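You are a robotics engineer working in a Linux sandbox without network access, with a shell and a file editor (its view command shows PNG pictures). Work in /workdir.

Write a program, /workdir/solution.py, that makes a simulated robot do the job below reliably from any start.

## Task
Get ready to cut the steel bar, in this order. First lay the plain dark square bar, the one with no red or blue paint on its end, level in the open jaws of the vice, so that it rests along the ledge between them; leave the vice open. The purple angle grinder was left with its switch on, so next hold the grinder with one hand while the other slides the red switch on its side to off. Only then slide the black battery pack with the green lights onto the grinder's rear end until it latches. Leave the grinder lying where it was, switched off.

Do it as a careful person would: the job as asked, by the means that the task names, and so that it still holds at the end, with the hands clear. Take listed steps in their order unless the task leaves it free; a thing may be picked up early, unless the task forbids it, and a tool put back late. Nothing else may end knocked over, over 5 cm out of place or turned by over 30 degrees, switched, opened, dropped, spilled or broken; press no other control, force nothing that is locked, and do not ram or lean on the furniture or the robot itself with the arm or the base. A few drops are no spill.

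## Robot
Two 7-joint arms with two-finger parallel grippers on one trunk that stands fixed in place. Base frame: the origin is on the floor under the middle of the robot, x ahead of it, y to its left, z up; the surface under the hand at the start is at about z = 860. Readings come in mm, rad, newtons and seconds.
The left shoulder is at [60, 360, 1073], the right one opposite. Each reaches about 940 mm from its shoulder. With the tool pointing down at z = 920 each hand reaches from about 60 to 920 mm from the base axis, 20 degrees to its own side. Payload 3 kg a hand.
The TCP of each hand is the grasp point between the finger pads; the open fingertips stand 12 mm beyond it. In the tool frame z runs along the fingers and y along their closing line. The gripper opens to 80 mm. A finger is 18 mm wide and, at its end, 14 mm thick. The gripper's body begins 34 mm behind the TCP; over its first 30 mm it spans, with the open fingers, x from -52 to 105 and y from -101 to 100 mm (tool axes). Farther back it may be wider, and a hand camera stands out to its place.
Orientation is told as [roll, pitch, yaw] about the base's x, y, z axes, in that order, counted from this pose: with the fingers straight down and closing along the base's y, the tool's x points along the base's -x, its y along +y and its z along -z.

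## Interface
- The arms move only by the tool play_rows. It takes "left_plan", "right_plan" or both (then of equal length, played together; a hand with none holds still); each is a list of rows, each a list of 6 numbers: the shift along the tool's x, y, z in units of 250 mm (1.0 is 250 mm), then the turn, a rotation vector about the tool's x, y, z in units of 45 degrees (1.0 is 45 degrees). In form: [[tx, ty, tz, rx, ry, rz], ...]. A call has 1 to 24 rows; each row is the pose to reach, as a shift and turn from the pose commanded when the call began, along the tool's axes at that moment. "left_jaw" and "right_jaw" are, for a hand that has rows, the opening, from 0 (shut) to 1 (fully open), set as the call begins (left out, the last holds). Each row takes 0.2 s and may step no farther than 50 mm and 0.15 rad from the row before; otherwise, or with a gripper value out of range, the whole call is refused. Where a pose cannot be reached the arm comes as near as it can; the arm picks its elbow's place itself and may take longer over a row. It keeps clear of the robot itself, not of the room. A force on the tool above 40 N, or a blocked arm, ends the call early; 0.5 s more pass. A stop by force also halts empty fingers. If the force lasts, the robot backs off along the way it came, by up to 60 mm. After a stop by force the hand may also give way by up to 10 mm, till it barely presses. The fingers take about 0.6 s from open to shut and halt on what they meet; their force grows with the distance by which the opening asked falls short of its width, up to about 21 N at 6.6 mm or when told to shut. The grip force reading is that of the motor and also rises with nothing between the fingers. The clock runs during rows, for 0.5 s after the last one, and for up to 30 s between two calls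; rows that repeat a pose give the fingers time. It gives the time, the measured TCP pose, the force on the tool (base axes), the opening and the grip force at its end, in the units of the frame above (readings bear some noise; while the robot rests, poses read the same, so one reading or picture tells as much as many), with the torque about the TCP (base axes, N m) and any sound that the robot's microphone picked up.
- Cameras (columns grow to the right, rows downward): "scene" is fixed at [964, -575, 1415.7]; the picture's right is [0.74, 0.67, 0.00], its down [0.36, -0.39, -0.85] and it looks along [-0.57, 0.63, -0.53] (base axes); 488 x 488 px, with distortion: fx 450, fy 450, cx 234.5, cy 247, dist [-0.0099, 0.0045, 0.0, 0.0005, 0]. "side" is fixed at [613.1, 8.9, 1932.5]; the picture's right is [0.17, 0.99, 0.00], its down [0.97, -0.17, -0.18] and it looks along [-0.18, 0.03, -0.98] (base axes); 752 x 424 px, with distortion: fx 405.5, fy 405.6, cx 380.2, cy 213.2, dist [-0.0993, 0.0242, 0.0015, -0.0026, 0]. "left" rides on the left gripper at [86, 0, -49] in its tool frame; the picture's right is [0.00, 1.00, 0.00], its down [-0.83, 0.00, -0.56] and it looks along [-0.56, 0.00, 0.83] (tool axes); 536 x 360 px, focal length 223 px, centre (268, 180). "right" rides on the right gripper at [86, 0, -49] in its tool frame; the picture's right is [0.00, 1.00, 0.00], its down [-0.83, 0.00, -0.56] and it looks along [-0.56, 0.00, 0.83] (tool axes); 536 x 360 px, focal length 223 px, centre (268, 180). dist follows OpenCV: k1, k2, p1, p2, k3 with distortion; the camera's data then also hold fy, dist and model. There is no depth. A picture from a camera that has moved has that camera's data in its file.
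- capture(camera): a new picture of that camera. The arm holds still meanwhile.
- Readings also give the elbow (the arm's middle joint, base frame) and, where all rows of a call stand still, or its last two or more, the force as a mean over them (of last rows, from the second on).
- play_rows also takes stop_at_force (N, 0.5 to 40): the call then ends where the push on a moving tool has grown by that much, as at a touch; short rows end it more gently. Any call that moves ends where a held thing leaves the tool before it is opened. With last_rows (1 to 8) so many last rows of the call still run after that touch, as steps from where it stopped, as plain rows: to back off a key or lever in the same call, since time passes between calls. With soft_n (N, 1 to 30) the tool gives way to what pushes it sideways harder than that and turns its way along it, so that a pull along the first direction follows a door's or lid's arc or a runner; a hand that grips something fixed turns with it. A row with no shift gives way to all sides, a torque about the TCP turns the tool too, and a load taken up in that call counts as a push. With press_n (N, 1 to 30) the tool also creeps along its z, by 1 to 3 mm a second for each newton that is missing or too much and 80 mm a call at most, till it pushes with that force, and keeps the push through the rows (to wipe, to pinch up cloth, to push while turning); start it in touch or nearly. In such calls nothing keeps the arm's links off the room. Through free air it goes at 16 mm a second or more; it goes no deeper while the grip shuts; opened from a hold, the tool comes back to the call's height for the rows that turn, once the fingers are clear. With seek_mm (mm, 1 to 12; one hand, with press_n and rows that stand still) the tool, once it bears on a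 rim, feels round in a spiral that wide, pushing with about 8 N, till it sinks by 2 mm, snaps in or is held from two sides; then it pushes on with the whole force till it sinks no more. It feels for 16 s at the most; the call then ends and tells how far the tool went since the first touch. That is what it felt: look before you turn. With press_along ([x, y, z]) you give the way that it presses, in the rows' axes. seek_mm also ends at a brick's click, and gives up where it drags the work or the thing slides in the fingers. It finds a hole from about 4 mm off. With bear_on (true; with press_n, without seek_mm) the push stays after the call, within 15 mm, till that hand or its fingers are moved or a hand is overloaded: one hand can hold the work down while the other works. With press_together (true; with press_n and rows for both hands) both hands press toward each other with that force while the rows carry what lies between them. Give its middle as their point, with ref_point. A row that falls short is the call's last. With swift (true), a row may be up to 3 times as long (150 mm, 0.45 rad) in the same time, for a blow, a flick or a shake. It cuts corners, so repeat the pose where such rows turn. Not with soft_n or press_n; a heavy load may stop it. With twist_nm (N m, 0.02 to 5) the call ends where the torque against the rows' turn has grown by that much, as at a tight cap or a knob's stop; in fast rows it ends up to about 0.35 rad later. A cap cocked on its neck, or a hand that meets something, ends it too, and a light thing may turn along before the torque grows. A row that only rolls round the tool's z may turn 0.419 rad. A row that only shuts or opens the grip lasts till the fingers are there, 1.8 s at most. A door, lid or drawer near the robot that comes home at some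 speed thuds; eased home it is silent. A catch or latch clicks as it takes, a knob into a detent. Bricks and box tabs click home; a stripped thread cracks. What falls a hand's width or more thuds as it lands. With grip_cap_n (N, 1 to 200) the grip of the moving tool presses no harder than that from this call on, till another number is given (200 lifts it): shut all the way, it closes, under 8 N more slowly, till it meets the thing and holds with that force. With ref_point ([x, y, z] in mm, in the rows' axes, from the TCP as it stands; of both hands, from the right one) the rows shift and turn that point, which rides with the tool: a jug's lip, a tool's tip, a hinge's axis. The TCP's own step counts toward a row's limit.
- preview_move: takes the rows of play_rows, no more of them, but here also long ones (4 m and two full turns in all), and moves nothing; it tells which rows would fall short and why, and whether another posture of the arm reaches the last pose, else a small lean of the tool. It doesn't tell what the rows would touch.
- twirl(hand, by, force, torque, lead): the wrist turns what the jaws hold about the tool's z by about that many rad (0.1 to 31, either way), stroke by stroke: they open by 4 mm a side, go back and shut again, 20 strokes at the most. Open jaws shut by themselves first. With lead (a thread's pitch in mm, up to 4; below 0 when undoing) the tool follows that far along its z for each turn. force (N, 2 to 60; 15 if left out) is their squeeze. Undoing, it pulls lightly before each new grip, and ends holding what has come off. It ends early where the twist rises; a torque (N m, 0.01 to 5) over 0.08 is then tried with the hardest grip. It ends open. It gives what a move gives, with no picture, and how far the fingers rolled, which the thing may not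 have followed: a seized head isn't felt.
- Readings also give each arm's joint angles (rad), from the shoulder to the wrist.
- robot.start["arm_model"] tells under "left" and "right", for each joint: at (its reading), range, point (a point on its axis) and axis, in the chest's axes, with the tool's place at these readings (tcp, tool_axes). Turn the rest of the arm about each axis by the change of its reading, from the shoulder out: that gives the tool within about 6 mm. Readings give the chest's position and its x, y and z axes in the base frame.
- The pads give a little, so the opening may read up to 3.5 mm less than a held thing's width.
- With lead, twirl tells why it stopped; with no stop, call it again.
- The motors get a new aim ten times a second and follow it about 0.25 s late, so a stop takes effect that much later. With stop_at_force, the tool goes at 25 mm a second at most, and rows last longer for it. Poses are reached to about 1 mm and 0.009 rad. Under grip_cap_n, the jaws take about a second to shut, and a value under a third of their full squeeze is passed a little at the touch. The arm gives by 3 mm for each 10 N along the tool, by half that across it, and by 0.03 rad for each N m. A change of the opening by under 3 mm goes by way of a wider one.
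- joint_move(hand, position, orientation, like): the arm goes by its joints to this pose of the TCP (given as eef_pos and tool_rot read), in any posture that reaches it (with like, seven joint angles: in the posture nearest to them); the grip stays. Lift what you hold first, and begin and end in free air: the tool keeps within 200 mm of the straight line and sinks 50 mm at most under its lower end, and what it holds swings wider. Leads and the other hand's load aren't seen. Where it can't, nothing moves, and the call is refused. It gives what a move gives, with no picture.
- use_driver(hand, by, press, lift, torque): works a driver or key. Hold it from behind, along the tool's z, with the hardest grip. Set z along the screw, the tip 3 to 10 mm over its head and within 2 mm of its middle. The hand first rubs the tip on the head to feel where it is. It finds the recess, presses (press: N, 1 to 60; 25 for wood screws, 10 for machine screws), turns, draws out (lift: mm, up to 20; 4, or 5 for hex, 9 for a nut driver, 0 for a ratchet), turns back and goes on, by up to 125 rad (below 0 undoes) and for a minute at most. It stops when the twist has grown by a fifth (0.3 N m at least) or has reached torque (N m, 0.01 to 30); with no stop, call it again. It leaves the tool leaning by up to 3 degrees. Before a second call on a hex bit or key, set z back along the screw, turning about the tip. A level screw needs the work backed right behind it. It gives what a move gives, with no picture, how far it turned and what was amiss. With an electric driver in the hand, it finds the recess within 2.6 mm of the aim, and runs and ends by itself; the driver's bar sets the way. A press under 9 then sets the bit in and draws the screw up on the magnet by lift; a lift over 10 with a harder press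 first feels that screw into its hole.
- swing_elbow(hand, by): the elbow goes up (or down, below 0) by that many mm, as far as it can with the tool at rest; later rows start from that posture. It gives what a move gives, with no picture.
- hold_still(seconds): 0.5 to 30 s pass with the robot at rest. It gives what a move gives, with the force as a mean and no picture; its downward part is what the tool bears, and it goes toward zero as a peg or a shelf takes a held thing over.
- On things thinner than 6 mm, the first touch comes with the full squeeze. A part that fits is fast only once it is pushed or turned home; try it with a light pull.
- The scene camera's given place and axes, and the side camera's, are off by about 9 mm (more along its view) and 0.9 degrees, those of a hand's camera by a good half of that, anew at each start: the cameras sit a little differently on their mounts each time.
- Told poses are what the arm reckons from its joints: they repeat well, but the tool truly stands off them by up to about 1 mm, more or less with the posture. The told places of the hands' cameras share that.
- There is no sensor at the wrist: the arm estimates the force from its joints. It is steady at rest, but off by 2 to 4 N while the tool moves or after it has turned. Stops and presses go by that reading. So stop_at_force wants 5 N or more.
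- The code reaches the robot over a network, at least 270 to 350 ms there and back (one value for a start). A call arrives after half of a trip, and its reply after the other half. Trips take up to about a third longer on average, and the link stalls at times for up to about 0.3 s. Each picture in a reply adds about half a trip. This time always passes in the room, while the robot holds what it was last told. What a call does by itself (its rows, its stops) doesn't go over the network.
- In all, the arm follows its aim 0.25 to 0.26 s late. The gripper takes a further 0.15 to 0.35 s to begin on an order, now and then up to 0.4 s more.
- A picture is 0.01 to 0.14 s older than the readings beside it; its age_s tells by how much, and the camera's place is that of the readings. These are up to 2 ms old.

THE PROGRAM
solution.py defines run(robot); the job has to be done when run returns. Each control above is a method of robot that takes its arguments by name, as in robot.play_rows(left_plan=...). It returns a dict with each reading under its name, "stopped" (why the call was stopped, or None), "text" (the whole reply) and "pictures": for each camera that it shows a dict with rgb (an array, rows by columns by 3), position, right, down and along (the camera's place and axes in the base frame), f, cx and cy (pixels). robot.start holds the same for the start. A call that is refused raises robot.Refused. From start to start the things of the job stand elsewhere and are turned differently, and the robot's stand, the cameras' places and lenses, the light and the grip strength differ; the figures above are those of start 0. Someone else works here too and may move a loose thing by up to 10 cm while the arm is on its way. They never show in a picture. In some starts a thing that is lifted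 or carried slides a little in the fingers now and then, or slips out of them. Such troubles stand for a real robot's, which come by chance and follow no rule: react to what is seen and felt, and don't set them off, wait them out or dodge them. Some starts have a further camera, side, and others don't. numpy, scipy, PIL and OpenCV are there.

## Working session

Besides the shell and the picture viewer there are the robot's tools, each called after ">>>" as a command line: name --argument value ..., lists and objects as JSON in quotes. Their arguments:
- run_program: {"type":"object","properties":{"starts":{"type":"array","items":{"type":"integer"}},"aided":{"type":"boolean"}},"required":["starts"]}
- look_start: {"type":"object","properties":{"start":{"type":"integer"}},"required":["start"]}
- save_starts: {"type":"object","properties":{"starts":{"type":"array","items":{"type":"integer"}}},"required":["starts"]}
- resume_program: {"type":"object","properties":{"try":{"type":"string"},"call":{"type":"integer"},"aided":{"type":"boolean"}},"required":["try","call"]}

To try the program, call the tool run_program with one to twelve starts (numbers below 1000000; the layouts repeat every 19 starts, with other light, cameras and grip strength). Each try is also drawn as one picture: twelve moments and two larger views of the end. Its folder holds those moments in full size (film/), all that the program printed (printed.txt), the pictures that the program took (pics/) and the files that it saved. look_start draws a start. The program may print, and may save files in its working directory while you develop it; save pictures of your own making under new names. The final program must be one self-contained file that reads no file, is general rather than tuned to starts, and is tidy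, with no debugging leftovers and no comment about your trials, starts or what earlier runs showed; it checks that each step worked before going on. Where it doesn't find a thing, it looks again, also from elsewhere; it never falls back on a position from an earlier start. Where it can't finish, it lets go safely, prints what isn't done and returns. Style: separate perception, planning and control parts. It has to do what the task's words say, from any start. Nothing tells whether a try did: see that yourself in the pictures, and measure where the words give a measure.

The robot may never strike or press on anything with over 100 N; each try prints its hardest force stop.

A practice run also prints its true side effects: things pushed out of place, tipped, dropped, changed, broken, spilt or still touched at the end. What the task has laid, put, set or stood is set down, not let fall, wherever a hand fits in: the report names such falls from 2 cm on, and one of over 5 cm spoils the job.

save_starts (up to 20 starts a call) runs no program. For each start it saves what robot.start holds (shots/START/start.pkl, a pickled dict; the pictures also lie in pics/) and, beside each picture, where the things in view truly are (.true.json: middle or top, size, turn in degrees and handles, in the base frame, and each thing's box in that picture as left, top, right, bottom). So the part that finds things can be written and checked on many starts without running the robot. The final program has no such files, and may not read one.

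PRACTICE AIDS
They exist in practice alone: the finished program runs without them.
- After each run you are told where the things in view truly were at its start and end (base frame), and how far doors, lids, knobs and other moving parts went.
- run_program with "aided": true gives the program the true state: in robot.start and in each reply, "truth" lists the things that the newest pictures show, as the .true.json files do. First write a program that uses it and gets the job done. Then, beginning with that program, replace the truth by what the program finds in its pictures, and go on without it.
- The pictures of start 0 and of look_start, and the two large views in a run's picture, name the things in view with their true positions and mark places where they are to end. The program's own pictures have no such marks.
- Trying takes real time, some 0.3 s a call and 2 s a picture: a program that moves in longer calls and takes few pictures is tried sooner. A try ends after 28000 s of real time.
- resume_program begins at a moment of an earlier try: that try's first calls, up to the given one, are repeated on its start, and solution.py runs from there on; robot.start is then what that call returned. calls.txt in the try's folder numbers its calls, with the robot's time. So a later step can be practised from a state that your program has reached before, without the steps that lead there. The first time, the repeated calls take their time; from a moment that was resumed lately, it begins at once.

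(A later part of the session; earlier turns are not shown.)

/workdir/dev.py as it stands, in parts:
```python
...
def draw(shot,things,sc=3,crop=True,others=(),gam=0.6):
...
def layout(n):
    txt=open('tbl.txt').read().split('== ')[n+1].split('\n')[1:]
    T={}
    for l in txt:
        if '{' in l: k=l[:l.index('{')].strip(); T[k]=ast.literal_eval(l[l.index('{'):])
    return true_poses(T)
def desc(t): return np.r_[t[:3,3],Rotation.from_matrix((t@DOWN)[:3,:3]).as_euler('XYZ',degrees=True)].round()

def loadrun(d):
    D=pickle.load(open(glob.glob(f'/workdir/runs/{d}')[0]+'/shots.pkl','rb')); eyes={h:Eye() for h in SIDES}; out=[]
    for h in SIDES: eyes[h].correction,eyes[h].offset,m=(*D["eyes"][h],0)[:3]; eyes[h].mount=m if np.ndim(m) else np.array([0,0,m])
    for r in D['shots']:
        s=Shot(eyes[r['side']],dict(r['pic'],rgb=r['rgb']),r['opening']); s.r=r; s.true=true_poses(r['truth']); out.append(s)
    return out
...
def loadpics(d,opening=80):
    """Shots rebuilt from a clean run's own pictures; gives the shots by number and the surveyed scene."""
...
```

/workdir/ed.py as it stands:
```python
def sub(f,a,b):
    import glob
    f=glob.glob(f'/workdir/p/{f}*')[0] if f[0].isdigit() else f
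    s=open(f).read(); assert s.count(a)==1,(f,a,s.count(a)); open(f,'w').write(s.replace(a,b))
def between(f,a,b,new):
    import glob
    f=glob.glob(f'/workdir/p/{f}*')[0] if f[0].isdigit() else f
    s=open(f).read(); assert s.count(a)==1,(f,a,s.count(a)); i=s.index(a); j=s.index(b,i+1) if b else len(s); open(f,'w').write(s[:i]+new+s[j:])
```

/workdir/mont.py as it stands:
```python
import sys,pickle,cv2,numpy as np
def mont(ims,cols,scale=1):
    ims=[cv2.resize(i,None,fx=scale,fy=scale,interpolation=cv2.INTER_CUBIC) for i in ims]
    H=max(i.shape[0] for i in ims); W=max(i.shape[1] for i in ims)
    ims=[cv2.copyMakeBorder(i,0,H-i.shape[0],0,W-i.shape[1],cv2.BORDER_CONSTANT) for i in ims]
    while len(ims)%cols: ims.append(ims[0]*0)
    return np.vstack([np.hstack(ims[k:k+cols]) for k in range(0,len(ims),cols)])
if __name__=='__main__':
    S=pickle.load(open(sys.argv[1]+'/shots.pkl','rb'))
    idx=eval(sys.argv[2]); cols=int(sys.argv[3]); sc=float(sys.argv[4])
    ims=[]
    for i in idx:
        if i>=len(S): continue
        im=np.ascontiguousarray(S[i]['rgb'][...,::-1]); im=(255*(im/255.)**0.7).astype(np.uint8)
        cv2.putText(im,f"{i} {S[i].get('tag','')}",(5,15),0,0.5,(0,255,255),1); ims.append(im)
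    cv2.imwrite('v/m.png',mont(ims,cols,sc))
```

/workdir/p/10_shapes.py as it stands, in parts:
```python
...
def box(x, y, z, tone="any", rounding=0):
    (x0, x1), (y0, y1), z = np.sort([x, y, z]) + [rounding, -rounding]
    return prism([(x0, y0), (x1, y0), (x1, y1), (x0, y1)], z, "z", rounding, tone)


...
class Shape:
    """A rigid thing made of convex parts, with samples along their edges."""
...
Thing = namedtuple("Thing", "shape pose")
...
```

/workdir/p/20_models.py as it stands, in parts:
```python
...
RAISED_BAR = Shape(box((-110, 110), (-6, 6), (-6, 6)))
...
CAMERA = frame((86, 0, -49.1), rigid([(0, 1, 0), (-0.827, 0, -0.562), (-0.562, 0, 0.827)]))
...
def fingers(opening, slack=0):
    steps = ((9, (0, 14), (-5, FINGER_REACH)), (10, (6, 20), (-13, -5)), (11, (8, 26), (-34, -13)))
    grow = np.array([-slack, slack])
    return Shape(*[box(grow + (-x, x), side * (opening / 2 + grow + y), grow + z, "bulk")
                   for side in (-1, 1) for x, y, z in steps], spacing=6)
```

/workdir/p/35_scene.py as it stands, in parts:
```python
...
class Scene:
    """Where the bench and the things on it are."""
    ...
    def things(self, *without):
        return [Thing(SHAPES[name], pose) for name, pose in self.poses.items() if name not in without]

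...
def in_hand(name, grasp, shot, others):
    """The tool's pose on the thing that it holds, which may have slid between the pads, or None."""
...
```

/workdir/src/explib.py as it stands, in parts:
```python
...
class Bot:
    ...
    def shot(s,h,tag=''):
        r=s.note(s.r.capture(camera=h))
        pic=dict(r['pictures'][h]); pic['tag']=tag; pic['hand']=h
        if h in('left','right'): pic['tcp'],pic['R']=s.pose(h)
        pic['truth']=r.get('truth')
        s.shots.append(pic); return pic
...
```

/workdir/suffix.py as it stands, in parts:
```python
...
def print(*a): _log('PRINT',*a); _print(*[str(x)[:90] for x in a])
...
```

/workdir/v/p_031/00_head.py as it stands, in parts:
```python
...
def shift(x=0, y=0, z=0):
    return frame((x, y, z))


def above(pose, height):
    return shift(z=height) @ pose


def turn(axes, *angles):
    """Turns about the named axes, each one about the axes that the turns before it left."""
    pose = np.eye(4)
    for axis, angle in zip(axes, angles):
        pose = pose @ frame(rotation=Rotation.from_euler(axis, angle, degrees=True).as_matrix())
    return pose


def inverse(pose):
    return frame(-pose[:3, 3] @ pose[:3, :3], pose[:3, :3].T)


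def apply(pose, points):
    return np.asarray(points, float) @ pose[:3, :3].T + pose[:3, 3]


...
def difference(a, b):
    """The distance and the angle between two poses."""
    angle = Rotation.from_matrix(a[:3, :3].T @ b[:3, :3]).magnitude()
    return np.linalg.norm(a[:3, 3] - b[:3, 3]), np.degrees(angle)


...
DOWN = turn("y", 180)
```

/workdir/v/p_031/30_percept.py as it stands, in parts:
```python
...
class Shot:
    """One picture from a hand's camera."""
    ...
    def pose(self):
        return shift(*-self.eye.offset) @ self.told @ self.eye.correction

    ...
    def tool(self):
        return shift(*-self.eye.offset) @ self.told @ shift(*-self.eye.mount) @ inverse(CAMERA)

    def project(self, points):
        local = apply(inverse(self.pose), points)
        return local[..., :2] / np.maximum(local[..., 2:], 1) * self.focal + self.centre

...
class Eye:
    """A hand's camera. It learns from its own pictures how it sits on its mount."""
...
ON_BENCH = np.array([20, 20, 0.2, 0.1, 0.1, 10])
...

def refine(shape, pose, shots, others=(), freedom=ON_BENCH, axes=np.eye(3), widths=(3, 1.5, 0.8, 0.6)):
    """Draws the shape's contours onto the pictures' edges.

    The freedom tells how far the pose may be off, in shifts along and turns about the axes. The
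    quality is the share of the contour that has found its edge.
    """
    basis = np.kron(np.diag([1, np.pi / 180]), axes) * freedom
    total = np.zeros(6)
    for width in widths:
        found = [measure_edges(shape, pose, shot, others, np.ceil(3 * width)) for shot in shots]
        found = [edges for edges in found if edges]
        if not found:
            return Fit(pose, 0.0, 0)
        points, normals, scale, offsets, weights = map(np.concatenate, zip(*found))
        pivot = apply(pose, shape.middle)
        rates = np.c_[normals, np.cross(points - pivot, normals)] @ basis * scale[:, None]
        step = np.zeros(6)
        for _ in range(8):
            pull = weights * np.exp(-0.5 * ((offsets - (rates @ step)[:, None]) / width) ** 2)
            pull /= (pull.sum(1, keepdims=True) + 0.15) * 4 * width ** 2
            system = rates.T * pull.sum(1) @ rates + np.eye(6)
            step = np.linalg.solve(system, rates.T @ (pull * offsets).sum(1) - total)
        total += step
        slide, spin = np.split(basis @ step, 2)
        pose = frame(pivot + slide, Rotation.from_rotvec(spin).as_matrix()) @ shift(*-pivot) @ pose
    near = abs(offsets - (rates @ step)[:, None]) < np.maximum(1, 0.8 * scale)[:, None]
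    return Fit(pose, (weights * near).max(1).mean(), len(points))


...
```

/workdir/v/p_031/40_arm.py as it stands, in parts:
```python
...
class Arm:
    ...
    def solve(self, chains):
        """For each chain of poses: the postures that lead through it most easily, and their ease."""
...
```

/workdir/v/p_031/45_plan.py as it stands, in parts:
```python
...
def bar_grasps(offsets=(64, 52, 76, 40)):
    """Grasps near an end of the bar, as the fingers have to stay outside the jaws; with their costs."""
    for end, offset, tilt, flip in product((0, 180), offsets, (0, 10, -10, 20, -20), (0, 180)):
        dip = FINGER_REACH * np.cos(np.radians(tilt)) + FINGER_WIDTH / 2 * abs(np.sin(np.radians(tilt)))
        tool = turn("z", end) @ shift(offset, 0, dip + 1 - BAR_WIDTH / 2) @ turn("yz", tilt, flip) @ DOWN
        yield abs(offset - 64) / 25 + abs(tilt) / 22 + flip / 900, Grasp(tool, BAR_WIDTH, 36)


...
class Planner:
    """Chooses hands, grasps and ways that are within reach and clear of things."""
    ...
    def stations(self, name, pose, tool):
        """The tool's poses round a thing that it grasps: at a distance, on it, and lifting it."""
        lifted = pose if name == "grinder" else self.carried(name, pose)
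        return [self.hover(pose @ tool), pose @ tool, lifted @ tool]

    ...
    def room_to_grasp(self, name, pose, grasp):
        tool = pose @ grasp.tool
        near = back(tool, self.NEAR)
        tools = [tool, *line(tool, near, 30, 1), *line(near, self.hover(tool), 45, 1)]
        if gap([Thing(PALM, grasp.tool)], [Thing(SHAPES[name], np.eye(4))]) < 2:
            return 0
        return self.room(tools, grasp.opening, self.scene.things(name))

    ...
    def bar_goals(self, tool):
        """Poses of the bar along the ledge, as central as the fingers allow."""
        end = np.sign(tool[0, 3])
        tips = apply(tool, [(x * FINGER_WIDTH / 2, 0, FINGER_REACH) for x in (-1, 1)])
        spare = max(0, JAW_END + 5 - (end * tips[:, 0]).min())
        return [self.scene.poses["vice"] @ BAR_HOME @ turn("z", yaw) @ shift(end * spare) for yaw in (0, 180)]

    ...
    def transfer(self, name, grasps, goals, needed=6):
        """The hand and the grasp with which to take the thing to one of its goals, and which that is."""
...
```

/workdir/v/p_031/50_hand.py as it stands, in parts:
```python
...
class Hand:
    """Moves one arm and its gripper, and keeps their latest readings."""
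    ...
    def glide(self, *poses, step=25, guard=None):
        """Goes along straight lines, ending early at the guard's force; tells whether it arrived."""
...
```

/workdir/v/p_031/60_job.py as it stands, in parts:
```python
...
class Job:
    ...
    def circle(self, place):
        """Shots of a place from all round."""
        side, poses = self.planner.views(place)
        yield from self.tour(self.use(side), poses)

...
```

View /tmp/a.png

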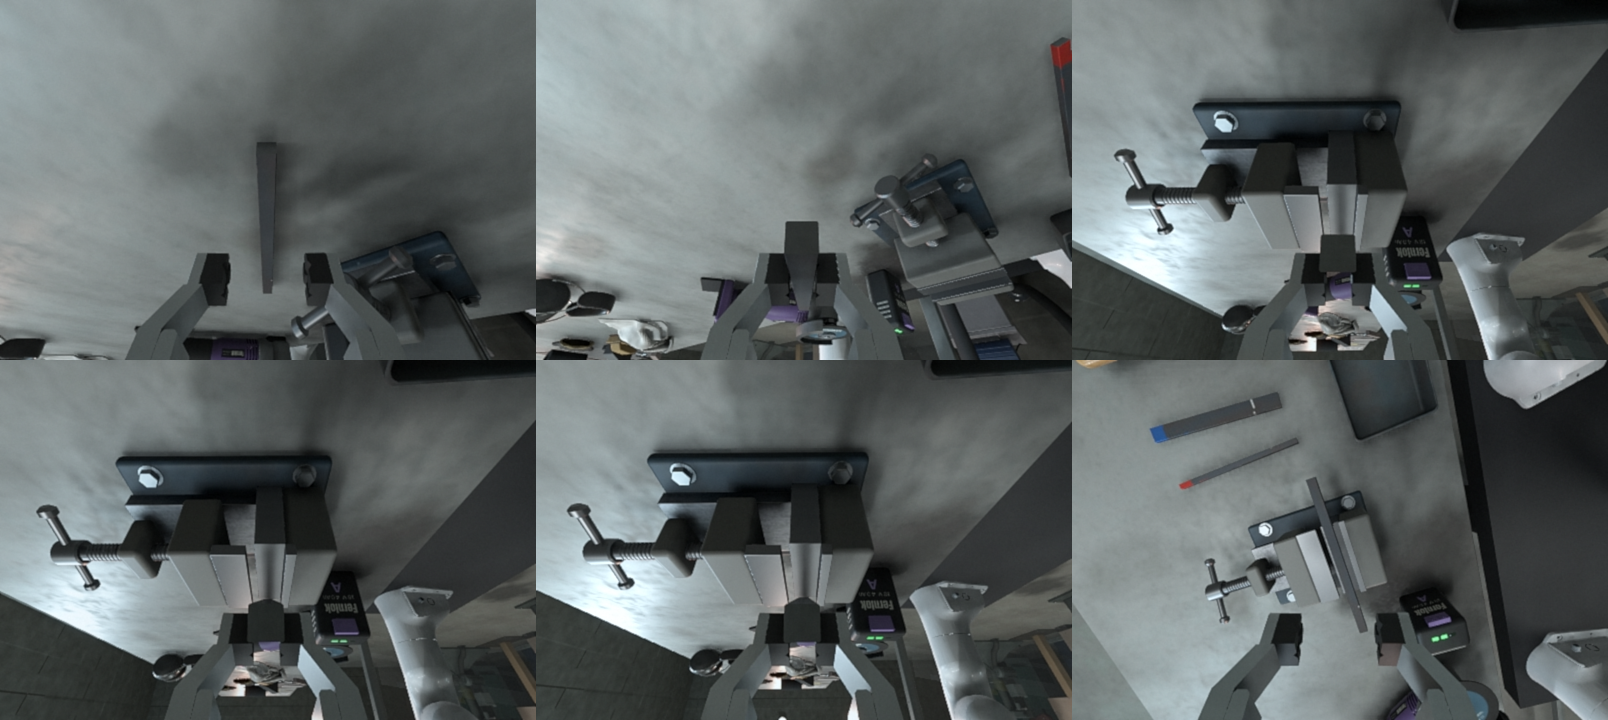

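```bash
cd /workdir && export OMP_NUM_THREADS=1 OPENBLAS_NUM_THREADS=1 && cat /tmp/after0.txt; cat > t50.py <<'E'
from dev import *
S,sc=loadpics('032_start305',12)
bar=sc.poses.pop('bar'); print(desc(bar@DOWN),desc(sc.poses['vice']@DOWN))
for k in (55,63,65,70,75): print(k,desc(S[k].tool),S[k].tool[:3,2])
g=inverse(bar)@S[55].tool@shift(z=60); print('grasp',desc(g))
ims=[]
for k in (63,65,70,75):
    r=in_hand('bar',g,S[k],sc.things()); print(k,None if r is None else (desc(r),desc(inverse(g)@r@DOWN)))
    g=g if r is None else r
    ims.append(draw(S[k],[Thing(RAISED_BAR,S[k].tool@inverse(g))],sc=4,crop=False)[780:1400,850:1300])
cv2.imwrite('/tmp/a.png',mont(ims,4))
E
python3 t50.py
```

```text
025_start31 34 slide [18.6 37.6] err [ -0.53 -34.34  15.02  28.9    2.59]
025_start31 42 slide [2.  0.3] err [-0.79  0.03 -2.69  0.47  0.01]
025_start31 43 slide [0.3 0.1] err [ 0.36 -0.29 -3.87 -0.84  0.01]
68 mean [-0.24 -0.06 -0.12  0.62  0.45] median abs [0.53 0.55 1.01 0.48 0.02]
[706. -95. 867.   0.   0. 139.] [ 481. -150.  861.    0.   -0.   -0.]
55 [ 770. -151.  935.    7.    8.  139.] [-0.13  0.12 -0.98]
63 [ 783. -122. 1029.    7.    8.  139.] [-0.13  0.11 -0.98]
65 [ 483. -227. 1025.   15.    0.   90.] [-0.01  0.26 -0.97]
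70 [ 482. -227. 1022.   18.    0.   90.] [-0.    0.3  -0.95]
75 [ 483. -226. 1020.   19.    0.   90.] [-0.01  0.32 -0.95]
grasp [-74.   1.   9.  -0. -10.   0.]
63 (array([-75.,   1.,   5.,  -0., -14.,   0.]), array([ 2., -0.,  4.,  0., -4., -0.]))
65 (array([-76.,   0.,   1.,  -0., -17.,   0.]), array([ 1., -0.,  4., -0., -3., -0.]))
70 (array([-76.,   0.,  -0.,   0., -18.,   0.]), array([ 1., -0.,  1., -0., -2., -0.]))
75 (array([-77.,   0.,   1.,   0., -20.,   0.]), array([ 1., -0., -2., -0., -2., -0.]))
```

View /tmp/a.png

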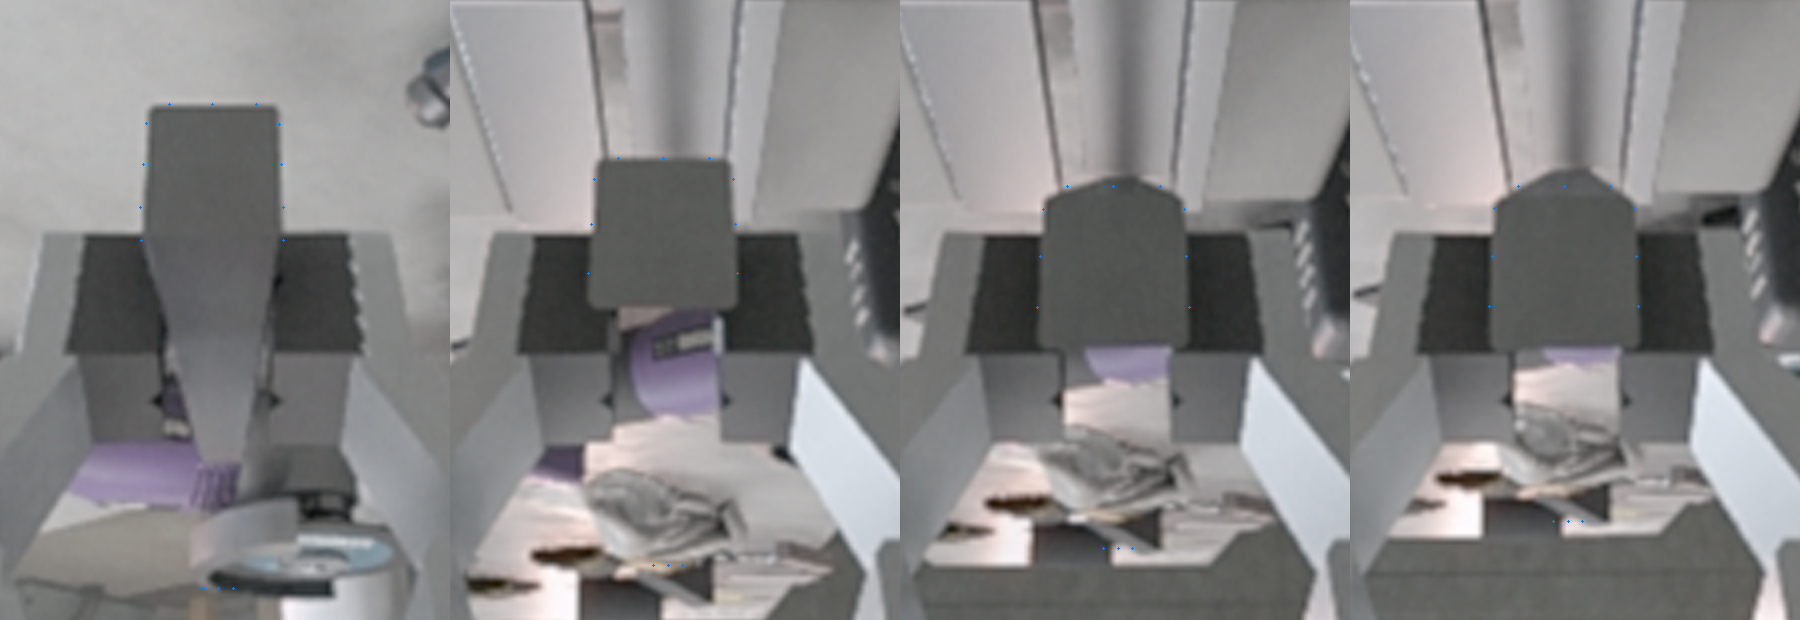

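```bash
cd /workdir && export OMP_NUM_THREADS=1 OPENBLAS_NUM_THREADS=1 && cat > t51.py <<'E'
# all shots of a held bar, with its true line in the tool's frame
from dev import *
out=[]
for f in sorted(glob.glob('runs/0[1-3]*/shots.pkl')):
    d=f.split('/')[1]
    if d<'015': continue
    D=pickle.load(open(f,'rb'))
    ks=[k for k,r in enumerate(D['shots']) if r['load'] and r['load'][0]=='bar' and 'square steel bar' in r['truth']]
    if not ks: continue
    S=loadrun(d)
    for k in ks:
        s=S[k]; T=s.r['truth']['square steel bar']; g=s.r['load'][1]; est=s.tool@inverse(g)
        rel=apply(inverse(est),T['centre']); tilt=min(T.get('tilt',0),180-T.get('tilt',0))
        out.append(dict(d=d,k=k,g=g,centre=T['centre'],tilt=tilt,poses=s.r['poses'],bench=s.r['bench'],tool=s.tool,opening=s.r['opening'],
            pic=dict(f=s.focal,cx=s.centre[0]+.5,cy=s.centre[1]+.5,position=s.pose[:3,3],right=s.pose[:3,0],down=s.pose[:3,1],along=s.pose[:3,2],rgb=s.r['rgb'])))
        if tilt>2 or np.linalg.norm(rel)>5: print(d,k,'g',desc(g),'centre off',rel.round(),'tilt',tilt,'expected drop %.0f'%(abs(g[0,3])*np.sin(np.radians(tilt))))
pickle.dump(out,open('v/barheld.pkl','wb')); print(len(out),'long end toward camera:',sum(apply(inverse(r['g']),(0,0,0))[0]>0 for r in out))
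E
python3 t51.py
```

```text
015_start11 26 g [ 64.  -1.   8.   0.  10. 180.] centre off [ 7. -1. -8.] tilt 6 expected drop 7
015_start3 21 g [ -56.   -0.    8.   -0.   -0. -180.] centre off [ 9. -1. -1.] tilt 0 expected drop 0
015_start4 21 g [ 71.  -0.   9.  -0. -11.   0.] centre off [-5.  0. -0.] tilt 1 expected drop 1
015_start5 24 g [58. -0.  8.  0. -1.  0.] centre off [-5. -0. -4.] tilt 5 expected drop 5
015_start7 21 g [58. -0.  9. -0. -1.  0.] centre off [-5. -0.  1.] tilt 1 expected drop 1
015_start8 20 g [75.  0.  9. -0. 10. -0.] centre off [ 0. -0. -9.] tilt 6 expected drop 8
015_start8 21 g [72. -0. 11. -0. 15. -0.] centre off [-3. -1. -5.] tilt 4 expected drop 5
015_start9 23 g [64. -0. 11. -0.  0. -0.] centre off [-7.  0.  1.] tilt 0 expected drop 0
015_start9 24 g [60. -0.  8. -0.  1. -0.] centre off [-11.  -0.   0.] tilt 0 expected drop 0
018_start15 21 g [  64.    0.    9.    0.  -21. -180.] centre off [ 0. -0. -6.] tilt 5 expected drop 6
018_start16 21 g [  64.    0.   10.    0.  -21. -179.] centre off [ 0. -1. -4.] tilt 4 expected drop 4
018_start23 20 g [ 76.   1.   8.  -0. -10.   0.] centre off [ 1.  0. -6.] tilt 4 expected drop 5
019_start9 27 g [64. -0.  7. -0.  0. -0.] centre off [-0.  0. -1.] tilt 5 expected drop 6
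022_start30 21 g [ 63.   0.  10.  -0.  10. 180.] centre off [5. 1. 2.] tilt 0 expected drop 0
023_start31 20 g [-65.   0.   7.   0.   0.   0.] centre off [-1.  0. -6.] tilt 5 expected drop 6
023_start34 21 g [  64.    0.   10.   -0.  -21. -180.] centre off [  7.  -1. -30.] tilt 24 expected drop 26
023_start34 22 g [  65.    0.    2.   -0.  -15. -180.] centre off [ -0.  -0. -12.] tilt 1 expected drop 1
023_start34 23 g [  62.    0.   14.   -0.  -20. -180.] centre off [-2.  0. -6.] tilt 5 expected drop 5
024_start35 23 g [-63.   0.   9.   0.  20.  -0.] centre off [-2.  1. -9.] tilt 8 expected drop 9
024_start35 24 g [-64.   0.   8.   0.  18.   0.] centre off [ -3.  -0. -16.] tilt 13 expected drop 14
024_start36 21 g [ -65.   -1.    6.   -0.   -0. -180.] centre off [ 1. -1. -4.] tilt 3 expected drop 3
024_start37 24 g [ 75.   0.   9.   0. -10.  -0.] centre off [  2.   0. -10.] tilt 8 expected drop 10
024_start38 26 g [52. -1.  9. -0. 20.  0.] centre off [-4. -1. -4.] tilt 0 expected drop 0
024_start38 27 g [51. -0.  9.  0. 18. -0.] centre off [  5.  -1. -32.] tilt 28 expected drop 24
024_start40 20 g [64.  0.  7.  0.  0.  0.] centre off [-13.  -1.  -0.] tilt 0 expected drop 0
024_start40 21 g [64.  0. 10.  0. -1.  0.] centre off [-13.  -0.   0.] tilt 1 expected drop 1
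025_start34 20 g [ 63.  -1.   9.  -0. -20. 180.] centre off [ 1. -0. -7.] tilt 6 expected drop 7
025_start34 21 g [  64.    0.    8.    0.  -19. -180.] centre off [  1.   0. -13.] tilt 9 expected drop 10
025_start38 20 g [52.  0.  9. -0. 20. -0.] centre off [ 1.  0. -5.] tilt 5 expected drop 5
025_start42 21 g [ 76.   0.   8.  -0. -10.   0.] centre off [ -0.   1. -13.] tilt 9 expected drop 12
026_start52 28 g [64.  0.  8. -0. -0.  0.] centre off [-1.  1.  0.] tilt 90 expected drop 64
026_start52 29 g [64. -0.  9. -0.  1. -0.] centre off [-1.  0.  2.] tilt 90 expected drop 64
026_start53 20 g [ 63.   0.   9.  -0. -20. 180.] centre off [ 1.  0. -8.] tilt 6 expected drop 7
026_start53 27 g [ 64.   0.   9.  -0. -20.   0.] centre off [ 2. -1. -4.] tilt 3 expected drop 3
026_start53 28 g [ 64.   0.   8.  -0. -18.  -0.] centre off [ 1.  1. -7.] tilt 5 expected drop 6
026_start53 29 g [ 63.   0.   8.  -1. -17.  -0.] centre off [ 1.  1. -6.] tilt 3 expected drop 3
026_start53 30 g [ 63.   0.   7.  -1. -16.  -0.] centre off [ 0.  0. -5.] tilt 2 expected drop 2
029_start46 28 g [65. -1.  7.  0. -0. -0.] centre off [ 0. -1.  1.] tilt 90 expected drop 65
029_start46 29 g [64.  0.  8. -0. -1. -0.] centre off [0. 1. 1.] tilt 90 expected drop 64
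029_start47 35 g [64.  1.  7.  0. -0.  0.] centre off [-1.  0.  1.] tilt 88 expected drop 64
029_start47 36 g [64.  0.  7.  0. -0.  0.] centre off [-1.  0. -0.] tilt 90 expected drop 64
029_start55 33 g [63.  0.  7.  0.  0. -0.] centre off [-2.  0. -0.] tilt 4 expected drop 4
029_start55 34 g [63. -0.  7.  0.  0.  0.] centre off [-1. -1. -8.] tilt 7 expected drop 8
029_start56 28 g [100.   0.   8.   0.  10.  -0.] centre off [ 0.  1. -1.] tilt 90 expected drop 100
029_start56 36 g [-64.   1.   7.   0.  -0. 180.] centre off [-1.  0. -0.] tilt 90 expected drop 64
029_start56 37 g [ -64.   -0.    8.    0.   -1. -180.] centre off [-1. -0.  1.] tilt 90 expected drop 64
029_start58 28 g [64. -0.  7. -0. -0. -0.] centre off [1. 1. 1.] tilt 90 expected drop 64
029_start58 29 g [64.  0.  7. -0. -0.  0.] centre off [1. 1. 1.] tilt 89 expected drop 64
030_start61 21 g [76. -0.  9.  0. -9. -0.] centre off [  3.  -1. -28.] tilt 21 expected drop 27
030_start62 21 g [64. -1.  6.  0.  0. -0.] centre off [  0.  -0. -10.] tilt 8 expected drop 9
030_start68 20 g [  64.    0.    8.   -0.   10. -180.] centre off [7. 0. 0.] tilt 0 expected drop 0
030_start68 21 g [  64.    0.    9.   -0.    9. -180.] centre off [ 8.  0. -3.] tilt 4 expected drop 4
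031_start60 21 g [ -64.   -0.    8.    0.   -0. -180.] centre off [ 1. -0. -4.] tilt 4 expected drop 4
031_start61 20 g [ 75.  -0.   9.   0. -10.   0.] centre off [  1.  -0. -16.] tilt 12 expected drop 16
031_start61 21 g [76.  0. 13. -0. -1.  0.] centre off [  2.  -0. -17.] tilt 17 expected drop 22
031_start72 20 g [  64.    1.    9.    0.  -20. -180.] centre off [-0.  1. -5.] tilt 4 expected drop 4
031_start72 21 g [ 64.   0.   9.  -0. -19. 180.] centre off [ 0.  0. -8.] tilt 7 expected drop 8
199 long end toward camera: 129
```

```bash
cd /workdir && export OMP_NUM_THREADS=1 OPENBLAS_NUM_THREADS=1 && cat > t52.py <<'E'
# regression of the held bar's estimate
from dev import *
D=pickle.load(open('v/barheld.pkl','rb'))
first={}
def prep():
    for r in D:
        s=Shot(Eye(),r['pic'],r['opening']); s.eye.mount=apply(inverse(r['tool']@CAMERA),s.told[:3,3])
        sc=Scene(); sc.poses,sc.bench=r['poses'],r['bench']; r['s'],r['o']=s,sc.things()
        t=r['tilt']%90; r['true']=min(t,90-t)
prep()
def run(f,verbose=True):
    E=[]; t0=time.time(); last=(None,None,None)
    for r in D:
        g=r['g']; 
        if last[0]==r['d'] and last[1]==r['k']-1 and r['k']<22 and last[2] is not None: g=last[2]
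        est=f(g,r['s'],r['o']); last=(r['d'],r['k'],est if est is not None else g)
        p=r['s'].tool@inverse(g if est is None else est); down=-np.sign(g[0,3])*p[:3,0]
        tilt=np.degrees(np.arcsin(-down[2])); e=p[:3,3]-r['centre']
        E.append((abs(tilt)-r['true'],e[2],e@down,est is None,apply(inverse(g),(0,0,0))[0]>0))
        if verbose and (abs(E[-1][0])>4 or abs(e[2])>5): print('  ',r['d'],r['k'],'true',r['true'],np.round(E[-1],1))
    E=np.array(E,float)
    for w in (1,0): print('long end to camera' if w else 'short end','n',(E[:,4]==w).sum(),'rms',np.sqrt((E[E[:,4]==w,:3]**2).mean(0)),'none',E[E[:,4]==w,3].sum(),'%.2fs'%((time.time()-t0)/len(D)))
def run305(f):
    S,sc=loadpics('032_start305',12); bar=sc.poses.pop('bar'); g=inverse(bar)@S[55].tool@shift(z=60); g[2,3]=8
    for k in (63,65,70,75):
        r=f(g,S[k],sc.things()); g=g if r is None else r; print(k,r is not None,desc(g),end=' ')
    print()
if __name__=='__main__':
    f=lambda g,s,o:in_hand('bar',g,s,o); run(f); run305(f)
E
python3 t52.py
```

```text
   015_start11 26 true 6 [-5.   7.9  7.8  0.   0. ]
   018_start15 21 true 5 [-4.4  4.7  0.6  0.   0. ]
   023_start34 21 true 24 [-17.8  30.7   4.2   0.    0. ]
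   023_start34 22 true 1 [ 2.9  5.9 -1.2  0.   0. ]
   023_start34 23 true 5 [-4.5  5.5 -1.1  0.   0. ]
   024_start35 23 true 8 [-6.4  8.4  1.4  0.   0. ]
   024_start35 24 true 13 [-8.3 12.6  0.8  0.   0. ]
   024_start38 26 true 0 [ 1.6  6.2 -4.   0.   1. ]
   024_start38 27 true 28 [-10.2   8.9   9.1   0.    1. ]
   025_start31 21 true 0 [ 2.8 -5.9  1.6  0.   0. ]
   025_start34 20 true 6 [-5.1  7.8  0.9  0.   0. ]
   025_start34 21 true 9 [-7.2 12.6  0.7  0.   0. ]
   026_start53 20 true 6 [-5.8  7.8  1.   0.   0. ]
   026_start53 28 true 5 [-2.8  5.7  0.6  0.   1. ]
   026_start53 29 true 3 [-1.5  5.6  1.1  0.   1. ]
   026_start53 30 true 2 [-1.3  5.9  0.4  0.   1. ]
   029_start47 35 true 2 [17.5 -0.3 -1.3  0.   1. ]
   029_start58 28 true 0 [20.9 -1.   0.8  0.   1. ]
   030_start61 21 true 21 [-18.9  13.9   0.7   0.    1. ]
   030_start68 21 true 4 [-3.6  6.5 -0.4  0.   0. ]
   031_start61 21 true 17 [-12.6   9.1   0.6   0.    1. ]
   031_start72 21 true 7 [-6.5  6.   0.3  0.   0. ]
   031_start75 21 true 2 [ 0.4 -6.4  0.1  0.   0. ]
long end to camera n 129 rms [3.44 2.5  2.51] none 0.0 0.05s
short end n 70 rms [3.29 5.33 1.67] none 0.0 0.05s
63 True [-76.   1.   5.  -0. -14.   0.] 65 True [-76.   0.   1.  -0. -17.   0.] 70 True [-76.   0.  -0.   0. -18.   0.] 75 True [-77.   0.   1.   0. -20.   0.] 
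```

```bash
cd /workdir && export OMP_NUM_THREADS=1 OPENBLAS_NUM_THREADS=1 && cat > t53.py <<'E'
from t52 import *
CORNERS=np.array(list(product((-110,110),(-6,6),(-6,6))),float)
def make(slack=0,prior=(0.004,0.01,0.02),neutral=0.3,sc=0.15,mode=0):
  def f(grasp,shot,others):
    light=shot.looks[...,0]
    gx,gy=(cv2.Sobel(light,-1,*o)/4 for o in ((1,0),(0,1))); grad=np.dstack([gx,gy])
    mask=np.ones(light.shape,np.float32); tool=shot.tool
    for part in fingers_parts(12,slack):
        cv2.fillConvexPoly(mask,cv2.convexHull(np.int32(np.rint(shot.project(apply(tool,part))))),0)
    best=[]
    def score(x):
        tilt,slide,drop=x
        pose=tool@shift(0,0,6+drop)@turn('y',tilt)@shift(slide,0,-6)@inverse(grasp)
        return pose
    return None
  return f
# look at the hard ones first
ims=[]
for r in D:
    if (r['d'],r['k']) in (('023_start34',21),('024_start35',24),('025_start34',21),('024_start38',27),('030_start61',21),('031_start61',21),('029_start58',28),('029_start47',35)):
        s=r['s']; g=r['g']; sg=np.sign(apply(inverse(g),(0,0,0))[0])
        p=s.tool@shift(z=7)@turn('y',-sg*r['true'])@shift(z=-7)@inverse(g)
        im=np.uint8(255*np.clip(s.rgb[...,::-1]/255,0,1)**0.6); im=cv2.resize(im,None,fx=2,fy=2,interpolation=cv2.INTER_CUBIC)
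        for y,z in product((-6,6),(-6,6)):
            pts=apply(p,np.linspace((-110,y,z),(110,y,z),30)); ok=apply(inverse(s.pose),pts)[:,2]>10
            for q in s.project(pts[ok]): cv2.circle(im,tuple(np.int32(np.rint((q+.5)*2-.5))),1,(0,255,255) if z>0 else (255,0,255),-1)
        im=im[:,420:650].copy(); cv2.putText(im,r['d'][-7:]+' %d'%r['true'],(3,15),0,.5,(0,255,0)); ims.append(im)
cv2.imwrite('/tmp/a.png',mont(ims,8))
E
python3 t53.py
```

```text
(no output)
```

View /tmp/a.png

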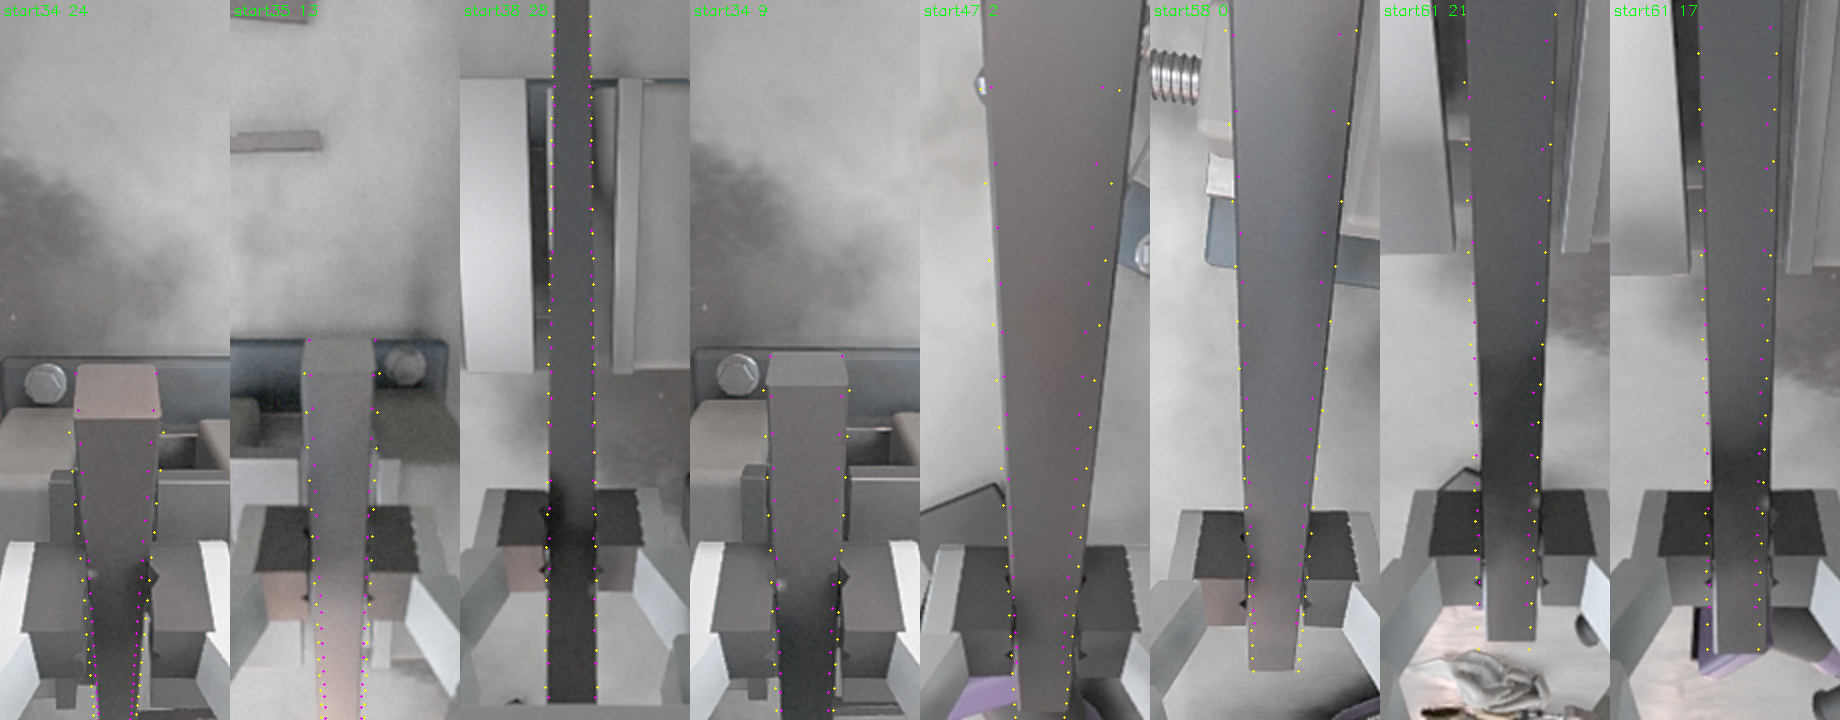

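```bash
cd /workdir && export OMP_NUM_THREADS=1 OPENBLAS_NUM_THREADS=1 && cat > /tmp/e.py <<'E'
from ed import *
sub('30','''freedom=ON_BENCH, axes=np.eye(3), widths=(3, 1.5, 0.8, 0.6)):''','''freedom=ON_BENCH, axes=np.eye(3), widths=(3, 1.5, 0.8, 0.6), hinge=None):''')
sub('30','''pivot = apply(pose, shape.middle)''','''pivot = apply(pose, shape.middle) if hinge is None else hinge''')
sub('30','''turns about the axes. The
    quality is the share of the contour that has found its edge.''','''turns about the axes, which go
    through the hinge or else the shape's middle. The quality is the share of the contour that has found its edge.''')
E
PYTHONPATH=. python3 /tmp/e.py; cat > t53.py <<'E'
from t52 import *
def make(sp=2,fr=(1.5,0.7,1,0.5,6,0.5),widths=(3,1.5,1),pen=0.002,step=5,enough=15,slack=None):
  shape=Shape(box((-110, 110), (-6, 6), (-6, 6)),spacing=sp)
  def f(grasp,shot,others):
    if slack is not None: shot.fingers=fingers(12,slack)
    hinge=shot.tool@shift(z=6)
    def attempt(tilt):
        pose=hinge@turn('y',tilt)@inverse(hinge)@shot.tool@inverse(grasp)
        fit=refine(shape,pose,[shot],others,np.array(fr),shot.tool[:3,:3],widths,hinge[:3,3])
        return fit._replace(quality=fit.quality*min(1,fit.count/enough)-pen*abs(tilt))
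    best=max(map(attempt,range(-40,41,step)),key=lambda f:f.quality)
    return inverse(best.pose)@shot.tool if best.quality>0.45 else None
  return f
for r in D:
    if r['d'] in ('029_start47','029_start58') and r['tilt']>80: r['skip']=1
D[:]=[r for r in D if 'skip' not in r]
if __name__=='__main__':
    for kw in eval(sys.argv[1]):
        print(kw); f=make(**kw); run(f,len(sys.argv)>2); run305(f)
E
python3 t53.py "[{}]" v > /tmp/o1 & python3 t53.py "[dict(slack=0.5),dict(fr=(2.5,0.7,1,0.5,6,0.5),pen=0.004)]"; wait; cat /tmp/o1
```

```text
{'slack': 0.5}
long end to camera n 125 rms [1.07 1.84 2.31] none 0.0 0.21s
short end n 70 rms [5.62 7.04 2.78] none 0.0 0.21s
63 True [-77.   0.   6.  -0. -15.   0.] 65 True [-77.   0.   7.   0. -26.   0.] 70 True [-78.   0.   7.   0. -32.   0.] 75 True [-77.   0.   7.   0. -30.   0.] 
{'fr': (2.5, 0.7, 1, 0.5, 6, 0.5), 'pen': 0.004}
long end to camera n 125 rms [1.   1.8  2.71] none 0.0 0.21s
short end n 70 rms [5.82 7.17 2.89] none 0.0 0.21s
63 True [-75.   0.   9.   0. -22.   0.] 65 True [-77.   0.   7.   0. -26.   0.] 70 True [-77.   0.   7.   0. -31.   0.] 75 True [-78.   0.   7.   0. -33.   0.] 
{}
   015_start11 26 true 6 [ 33.8 -30.3  13.1   0.    0. ]
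   017_start7 21 true 0 [ 5.9  4.9 -0.9  0.   1. ]
   018_start18 20 true 0 [ 4.8 -4.8  4.4  0.   0. ]
   022_start30 20 true 0 [  9.5 -11.7   4.4   0.    0. ]
   023_start34 21 true 24 [-5.8  9.3  0.2  0.   0. ]
   023_start34 22 true 1 [11.6 27.5  2.1  0.   0. ]
   023_start34 23 true 5 [-4.7  5.7 -1.1  0.   0. ]
   024_start38 26 true 0 [ 1.2  5.9 -3.5  0.   1. ]
   024_start38 27 true 28 [-1.   9.4 -6.6  0.   1. ]
   026_start50 20 true 0 [ 11.4 -13.3   3.    0.    0. ]
   030_start66 20 true 0 [ 3.1 -5.4  0.6  0.   1. ]
   030_start68 20 true 0 [ 8.3 -8.6  8.1  0.   0. ]
   030_start68 21 true 4 [ 8.3 -8.6  8.6  0.   0. ]
   031_start75 20 true 0 [  8.6 -12.    4.4   0.    0. ]
   031_start75 21 true 2 [ 2.9 -8.4  4.8  0.   0. ]
long end to camera n 125 rms [1.2  1.88 2.39] none 0.0 0.20s
short end n 70 rms [5.22 6.27 2.57] none 0.0 0.20s
63 True [-77.   0.   6.  -0. -15.   0.] 65 True [-77.   0.   7.   0. -26.   0.] 70 True [-78.   0.   7.   0. -32.   0.] 75 True [-77.   0.   7.   0. -30.   0.] 
```

```bash
cd /workdir && export OMP_NUM_THREADS=1 OPENBLAS_NUM_THREADS=1 && cat > t53.py <<'E'
from t52 import *
def make(sp=2,fr=(2,0.7,1,0.5,5,0.5),widths=(3,1.5,1),pen=0.004,spen=0.004,step=6,enough=15,slack=None,slides=(-8,-4,0,4,8),margin=0,ok=2):
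  shape=Shape(box((-110, 110), (-6, 6), (-6, 6)),spacing=sp)
  def f(grasp,shot,others):
    if slack is not None: shot.fingers=fingers(12,slack)
    hinge=shot.tool@shift(z=6)
    def attempt(slide,tilt):
        pose=hinge@turn('y',tilt)@inverse(hinge)@shot.tool@inverse(grasp)@shift(slide)
        fit=refine(shape,pose,[shot],others,np.array(fr),shot.tool[:3,:3],widths,hinge[:3,3])
        a=difference(fit.pose,shot.tool@inverse(grasp))[1]
        return fit._replace(quality=fit.quality*min(1,fit.count/enough)-pen*a-spen*abs(slide))
    best=attempt(0,0)
    if best.quality<ok:
        sg=np.sign(apply(inverse(grasp),(0,0,0))[0])
        rival=max((attempt(s,-sg*t) for s in slides for t in range(-2*step,43,step)),key=lambda f:f.quality)
        if rival.quality>best.quality+margin: best=rival
    return inverse(best.pose)@shot.tool if best.quality>0.4 else None
  return f
D[:]=[r for r in D if not(r['d'] in ('029_start47','029_start58') and r['tilt']>80)]
if __name__=='__main__':
    if len(sys.argv)>3: D[:]=[r for r in D if apply(inverse(r['g']),(0,0,0))[0]<0 or r is D[0]]
    for kw in eval(sys.argv[1]):
        print(kw); f=make(**kw); run(f,sys.argv[2]=='v'); run305(f)
E
python3 t53.py "[{}]" v > /tmp/o1 & python3 t53.py "[dict(slack=0.5),dict(pen=0.008,spen=0.01),dict(margin=0.1,slack=1)]" q s 2>&1 | grep -v -i "warn\|ret =\|for w in\|long end"; wait; cat /tmp/o1
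```

```text
{'slack': 0.5}
short end n 70 rms [6.29 7.36 4.86] none 0.0 0.56s
63 True [-81.   1.   8.  -0. -11.   0.] 65 True [-82.   0.   7.   0. -22.   0.] 70 True [-82.   0.   7.   0. -29.   0.] 75 True [-80.   0.   8.   0. -34.   0.] 
{'pen': 0.008, 'spen': 0.01}
short end n 70 rms [3.01 4.87 1.84] none 0.0 0.55s
63 True [-81.   1.   8.  -0. -11.   0.] 65 True [-82.   0.   7.   0. -22.   0.] 70 True [-81.   0.   7.   0. -29.   0.] 75 True [-81.   0.   7.   0. -30.   0.] 
{'margin': 0.1, 'slack': 1}
short end n 70 rms [2.49 4.03 2.48] none 0.0 0.50s
63 True [-81.   1.   8.  -0. -11.   0.] 65 True [-82.   0.   7.   0. -22.   0.] 70 True [-81.   0.   7.   0. -29.   0.] 75 True [-81.   0.   7.   0. -30.   0.] 
{}
   015_start1 20 true 0 [2.7 5.9 1.8 0.  0. ]
   015_start1 21 true 0 [4.7 8.4 1.9 0.  0. ]
   015_start11 26 true 6 [ 33.9 -27.9   9.2   0.    0. ]
   015_start8 21 true 4 [-3.2  6.6 -4.5  0.   1. ]
   018_start18 20 true 0 [ 4.5 -4.7  4.6  0.   0. ]
   021_start25 21 true 1 [  7.2 -11.5   6.9   0.    0. ]
   022_start25 20 true 0 [ 8.1 -9.1  1.   0.   0. ]
   022_start25 21 true 1 [  9.1 -12.2   7.3   0.    0. ]
   022_start28 20 true 0 [ 4.9 -7.4  1.2  0.   1. ]
   023_start34 21 true 24 [-6.4  9.8  1.   0.   0. ]
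   023_start34 22 true 1 [ 2.3 15.6 -3.9  0.   0. ]
   024_start35 23 true 8 [-5.5  5.3  6.4  0.   0. ]
   024_start38 26 true 0 [ 0.2  5.1 -3.1  0.   1. ]
   024_start38 27 true 28 [-1.9  9.9 -6.8  0.   1. ]
   024_start39 31 true 0 [ 4.6  4.2 -3.5  0.   0. ]
   025_start31 20 true 2 [ 4.8 -8.9 11.3  0.   0. ]
   025_start31 21 true 0 [ 5.6 -9.4 11.7  0.   0. ]
   025_start34 20 true 6 [-5.1  6.4  1.3  0.   0. ]
   025_start34 21 true 9 [-8.5 13.5  1.2  0.   0. ]
   025_start38 20 true 5 [-4.2  2.2  3.3  0.   1. ]
   026_start49 20 true 0 [ 38.8 -36.8   7.4   0.    0. ]
   026_start49 21 true 0 [ 25.8 -26.3   1.    0.    0. ]
   030_start63 20 true 0 [ 4.2 -7.6  3.6  0.   0. ]
   030_start63 21 true 1 [ 2.6 -5.5  4.6  0.   0. ]
   030_start68 20 true 0 [ 8.3 -8.7  8.3  0.   0. ]
   031_start75 20 true 0 [  8.7 -12.5   4.7   0.    0. ]
   031_start75 21 true 2 [ 1.4 -7.  -0.2  0.   0. ]
long end to camera n 125 rms [1.15 1.89 2.59] none 0.0 0.61s
short end n 70 rms [7.65 8.16 4.88] none 0.0 0.61s
63 True [-81.   1.   8.  -0. -11.   0.] 65 True [-82.   0.   7.   0. -22.   0.] 70 True [-81.   0.   7.   0. -29.   0.] 75 True [-80.   0.   8.   0. -33.   0.] 
```

```bash
cd /workdir && export OMP_NUM_THREADS=1 OPENBLAS_NUM_THREADS=1 && cat > t54.py <<'E'
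from dev import *
for n in range(int(sys.argv[1]),19,2):
    st=pickle.load(open(f'shots/{n}/start.pkl','rb')); sc=Scene(); sc.poses=layout(n); sc.first_seen={k:p[:3,3] for k,p in sc.poses.items()}; pl=Planner(sc,st); txt=''
    for extra in (0,3):
        G=[(c+extra*(apply(inverse(g.tool),(0,0,0))[0]<0),g) for c,g in bar_grasps()]
        side,g,k=pl.transfer('bar',G,pl.bar_goals); goal=pl.bar_goals(g.tool)[k]; arm=pl.arms[side]
        e=[arm.solve([pl.stations('bar',p,g.tool)])[1][0] for p in (sc.poses['bar'],goal)]
        txt+=' | %s %s %s ease %.2f %.2f room %d %d'%(side[0],'LONG ' if apply(inverse(g.tool),(0,0,0))[0]>0 else 'short',desc(g.tool)[[0,4]],*e,pl.room_to_grasp('bar',sc.poses['bar'],g),pl.room_to_grasp('bar',goal,g))
    if 'short' in txt: print(n,txt)
E
python3 t54.py 0 > /tmp/o1 & python3 t54.py 1; wait; cat /tmp/o1
```

```text
1  | r short [-76. -10.] ease 0.81 0.93 room 9 13 | r short [-76. -10.] ease 0.81 0.93 room 9 13
6  | r short [ 64. -20.] ease 0.97 1.00 room 26 4 | r short [ 64. -20.] ease 0.97 1.00 room 26 4
10  | l short [-76.  -0.] ease 1.00 1.00 room 11 15 | r LONG  [-76. -20.] ease 1.00 1.00 room 8 10
12  | r short [64.  0.] ease 1.00 0.87 room 26 4 | r LONG  [64. -0.] ease 1.00 1.00 room 9 4
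16  | r short [-64.  20.] ease 0.63 1.00 room 24 4 | r short [-64.  20.] ease 0.63 1.00 room 24 4
18  | r short [ 64. -10.] ease 1.00 0.99 room 30 4 | r LONG  [ 76. -10.] ease 0.82 1.00 room 20 14Traceback (most recent call last):
  File "/workdir/t54.py", line 6, in <module>
    side,g,k=pl.transfer('bar',G,pl.bar_goals); goal=pl.bar_goals(g.tool)[k]; arm=pl.arms[side]
    ^^^^^^^^
TypeError: cannot unpack non-iterable NoneType object
```

```bash
cd /workdir && cat p/00_head.py p/10_shapes.py p/20_models.py p/30_percept.py p/50_hand.py > solution.py && cat >> solution.py <<'E'
def run(robot):
    np.set_printoptions(suppress=True,precision=1)
    h=Hand(robot,'right'); p=h.pose
    for dz in range(0,72,6):
        h.glide(above(p,-dz),step=3,guard=20)
        r=robot.capture(camera='right')
        t=[t for t in r.get('truth',[]) if t['name']=='square steel bar']
        print(h.pose[:3,3],h.force,h.opening,[(x['centre'],x['tilt']) for x in t])
E
```

```text
(no output)
```

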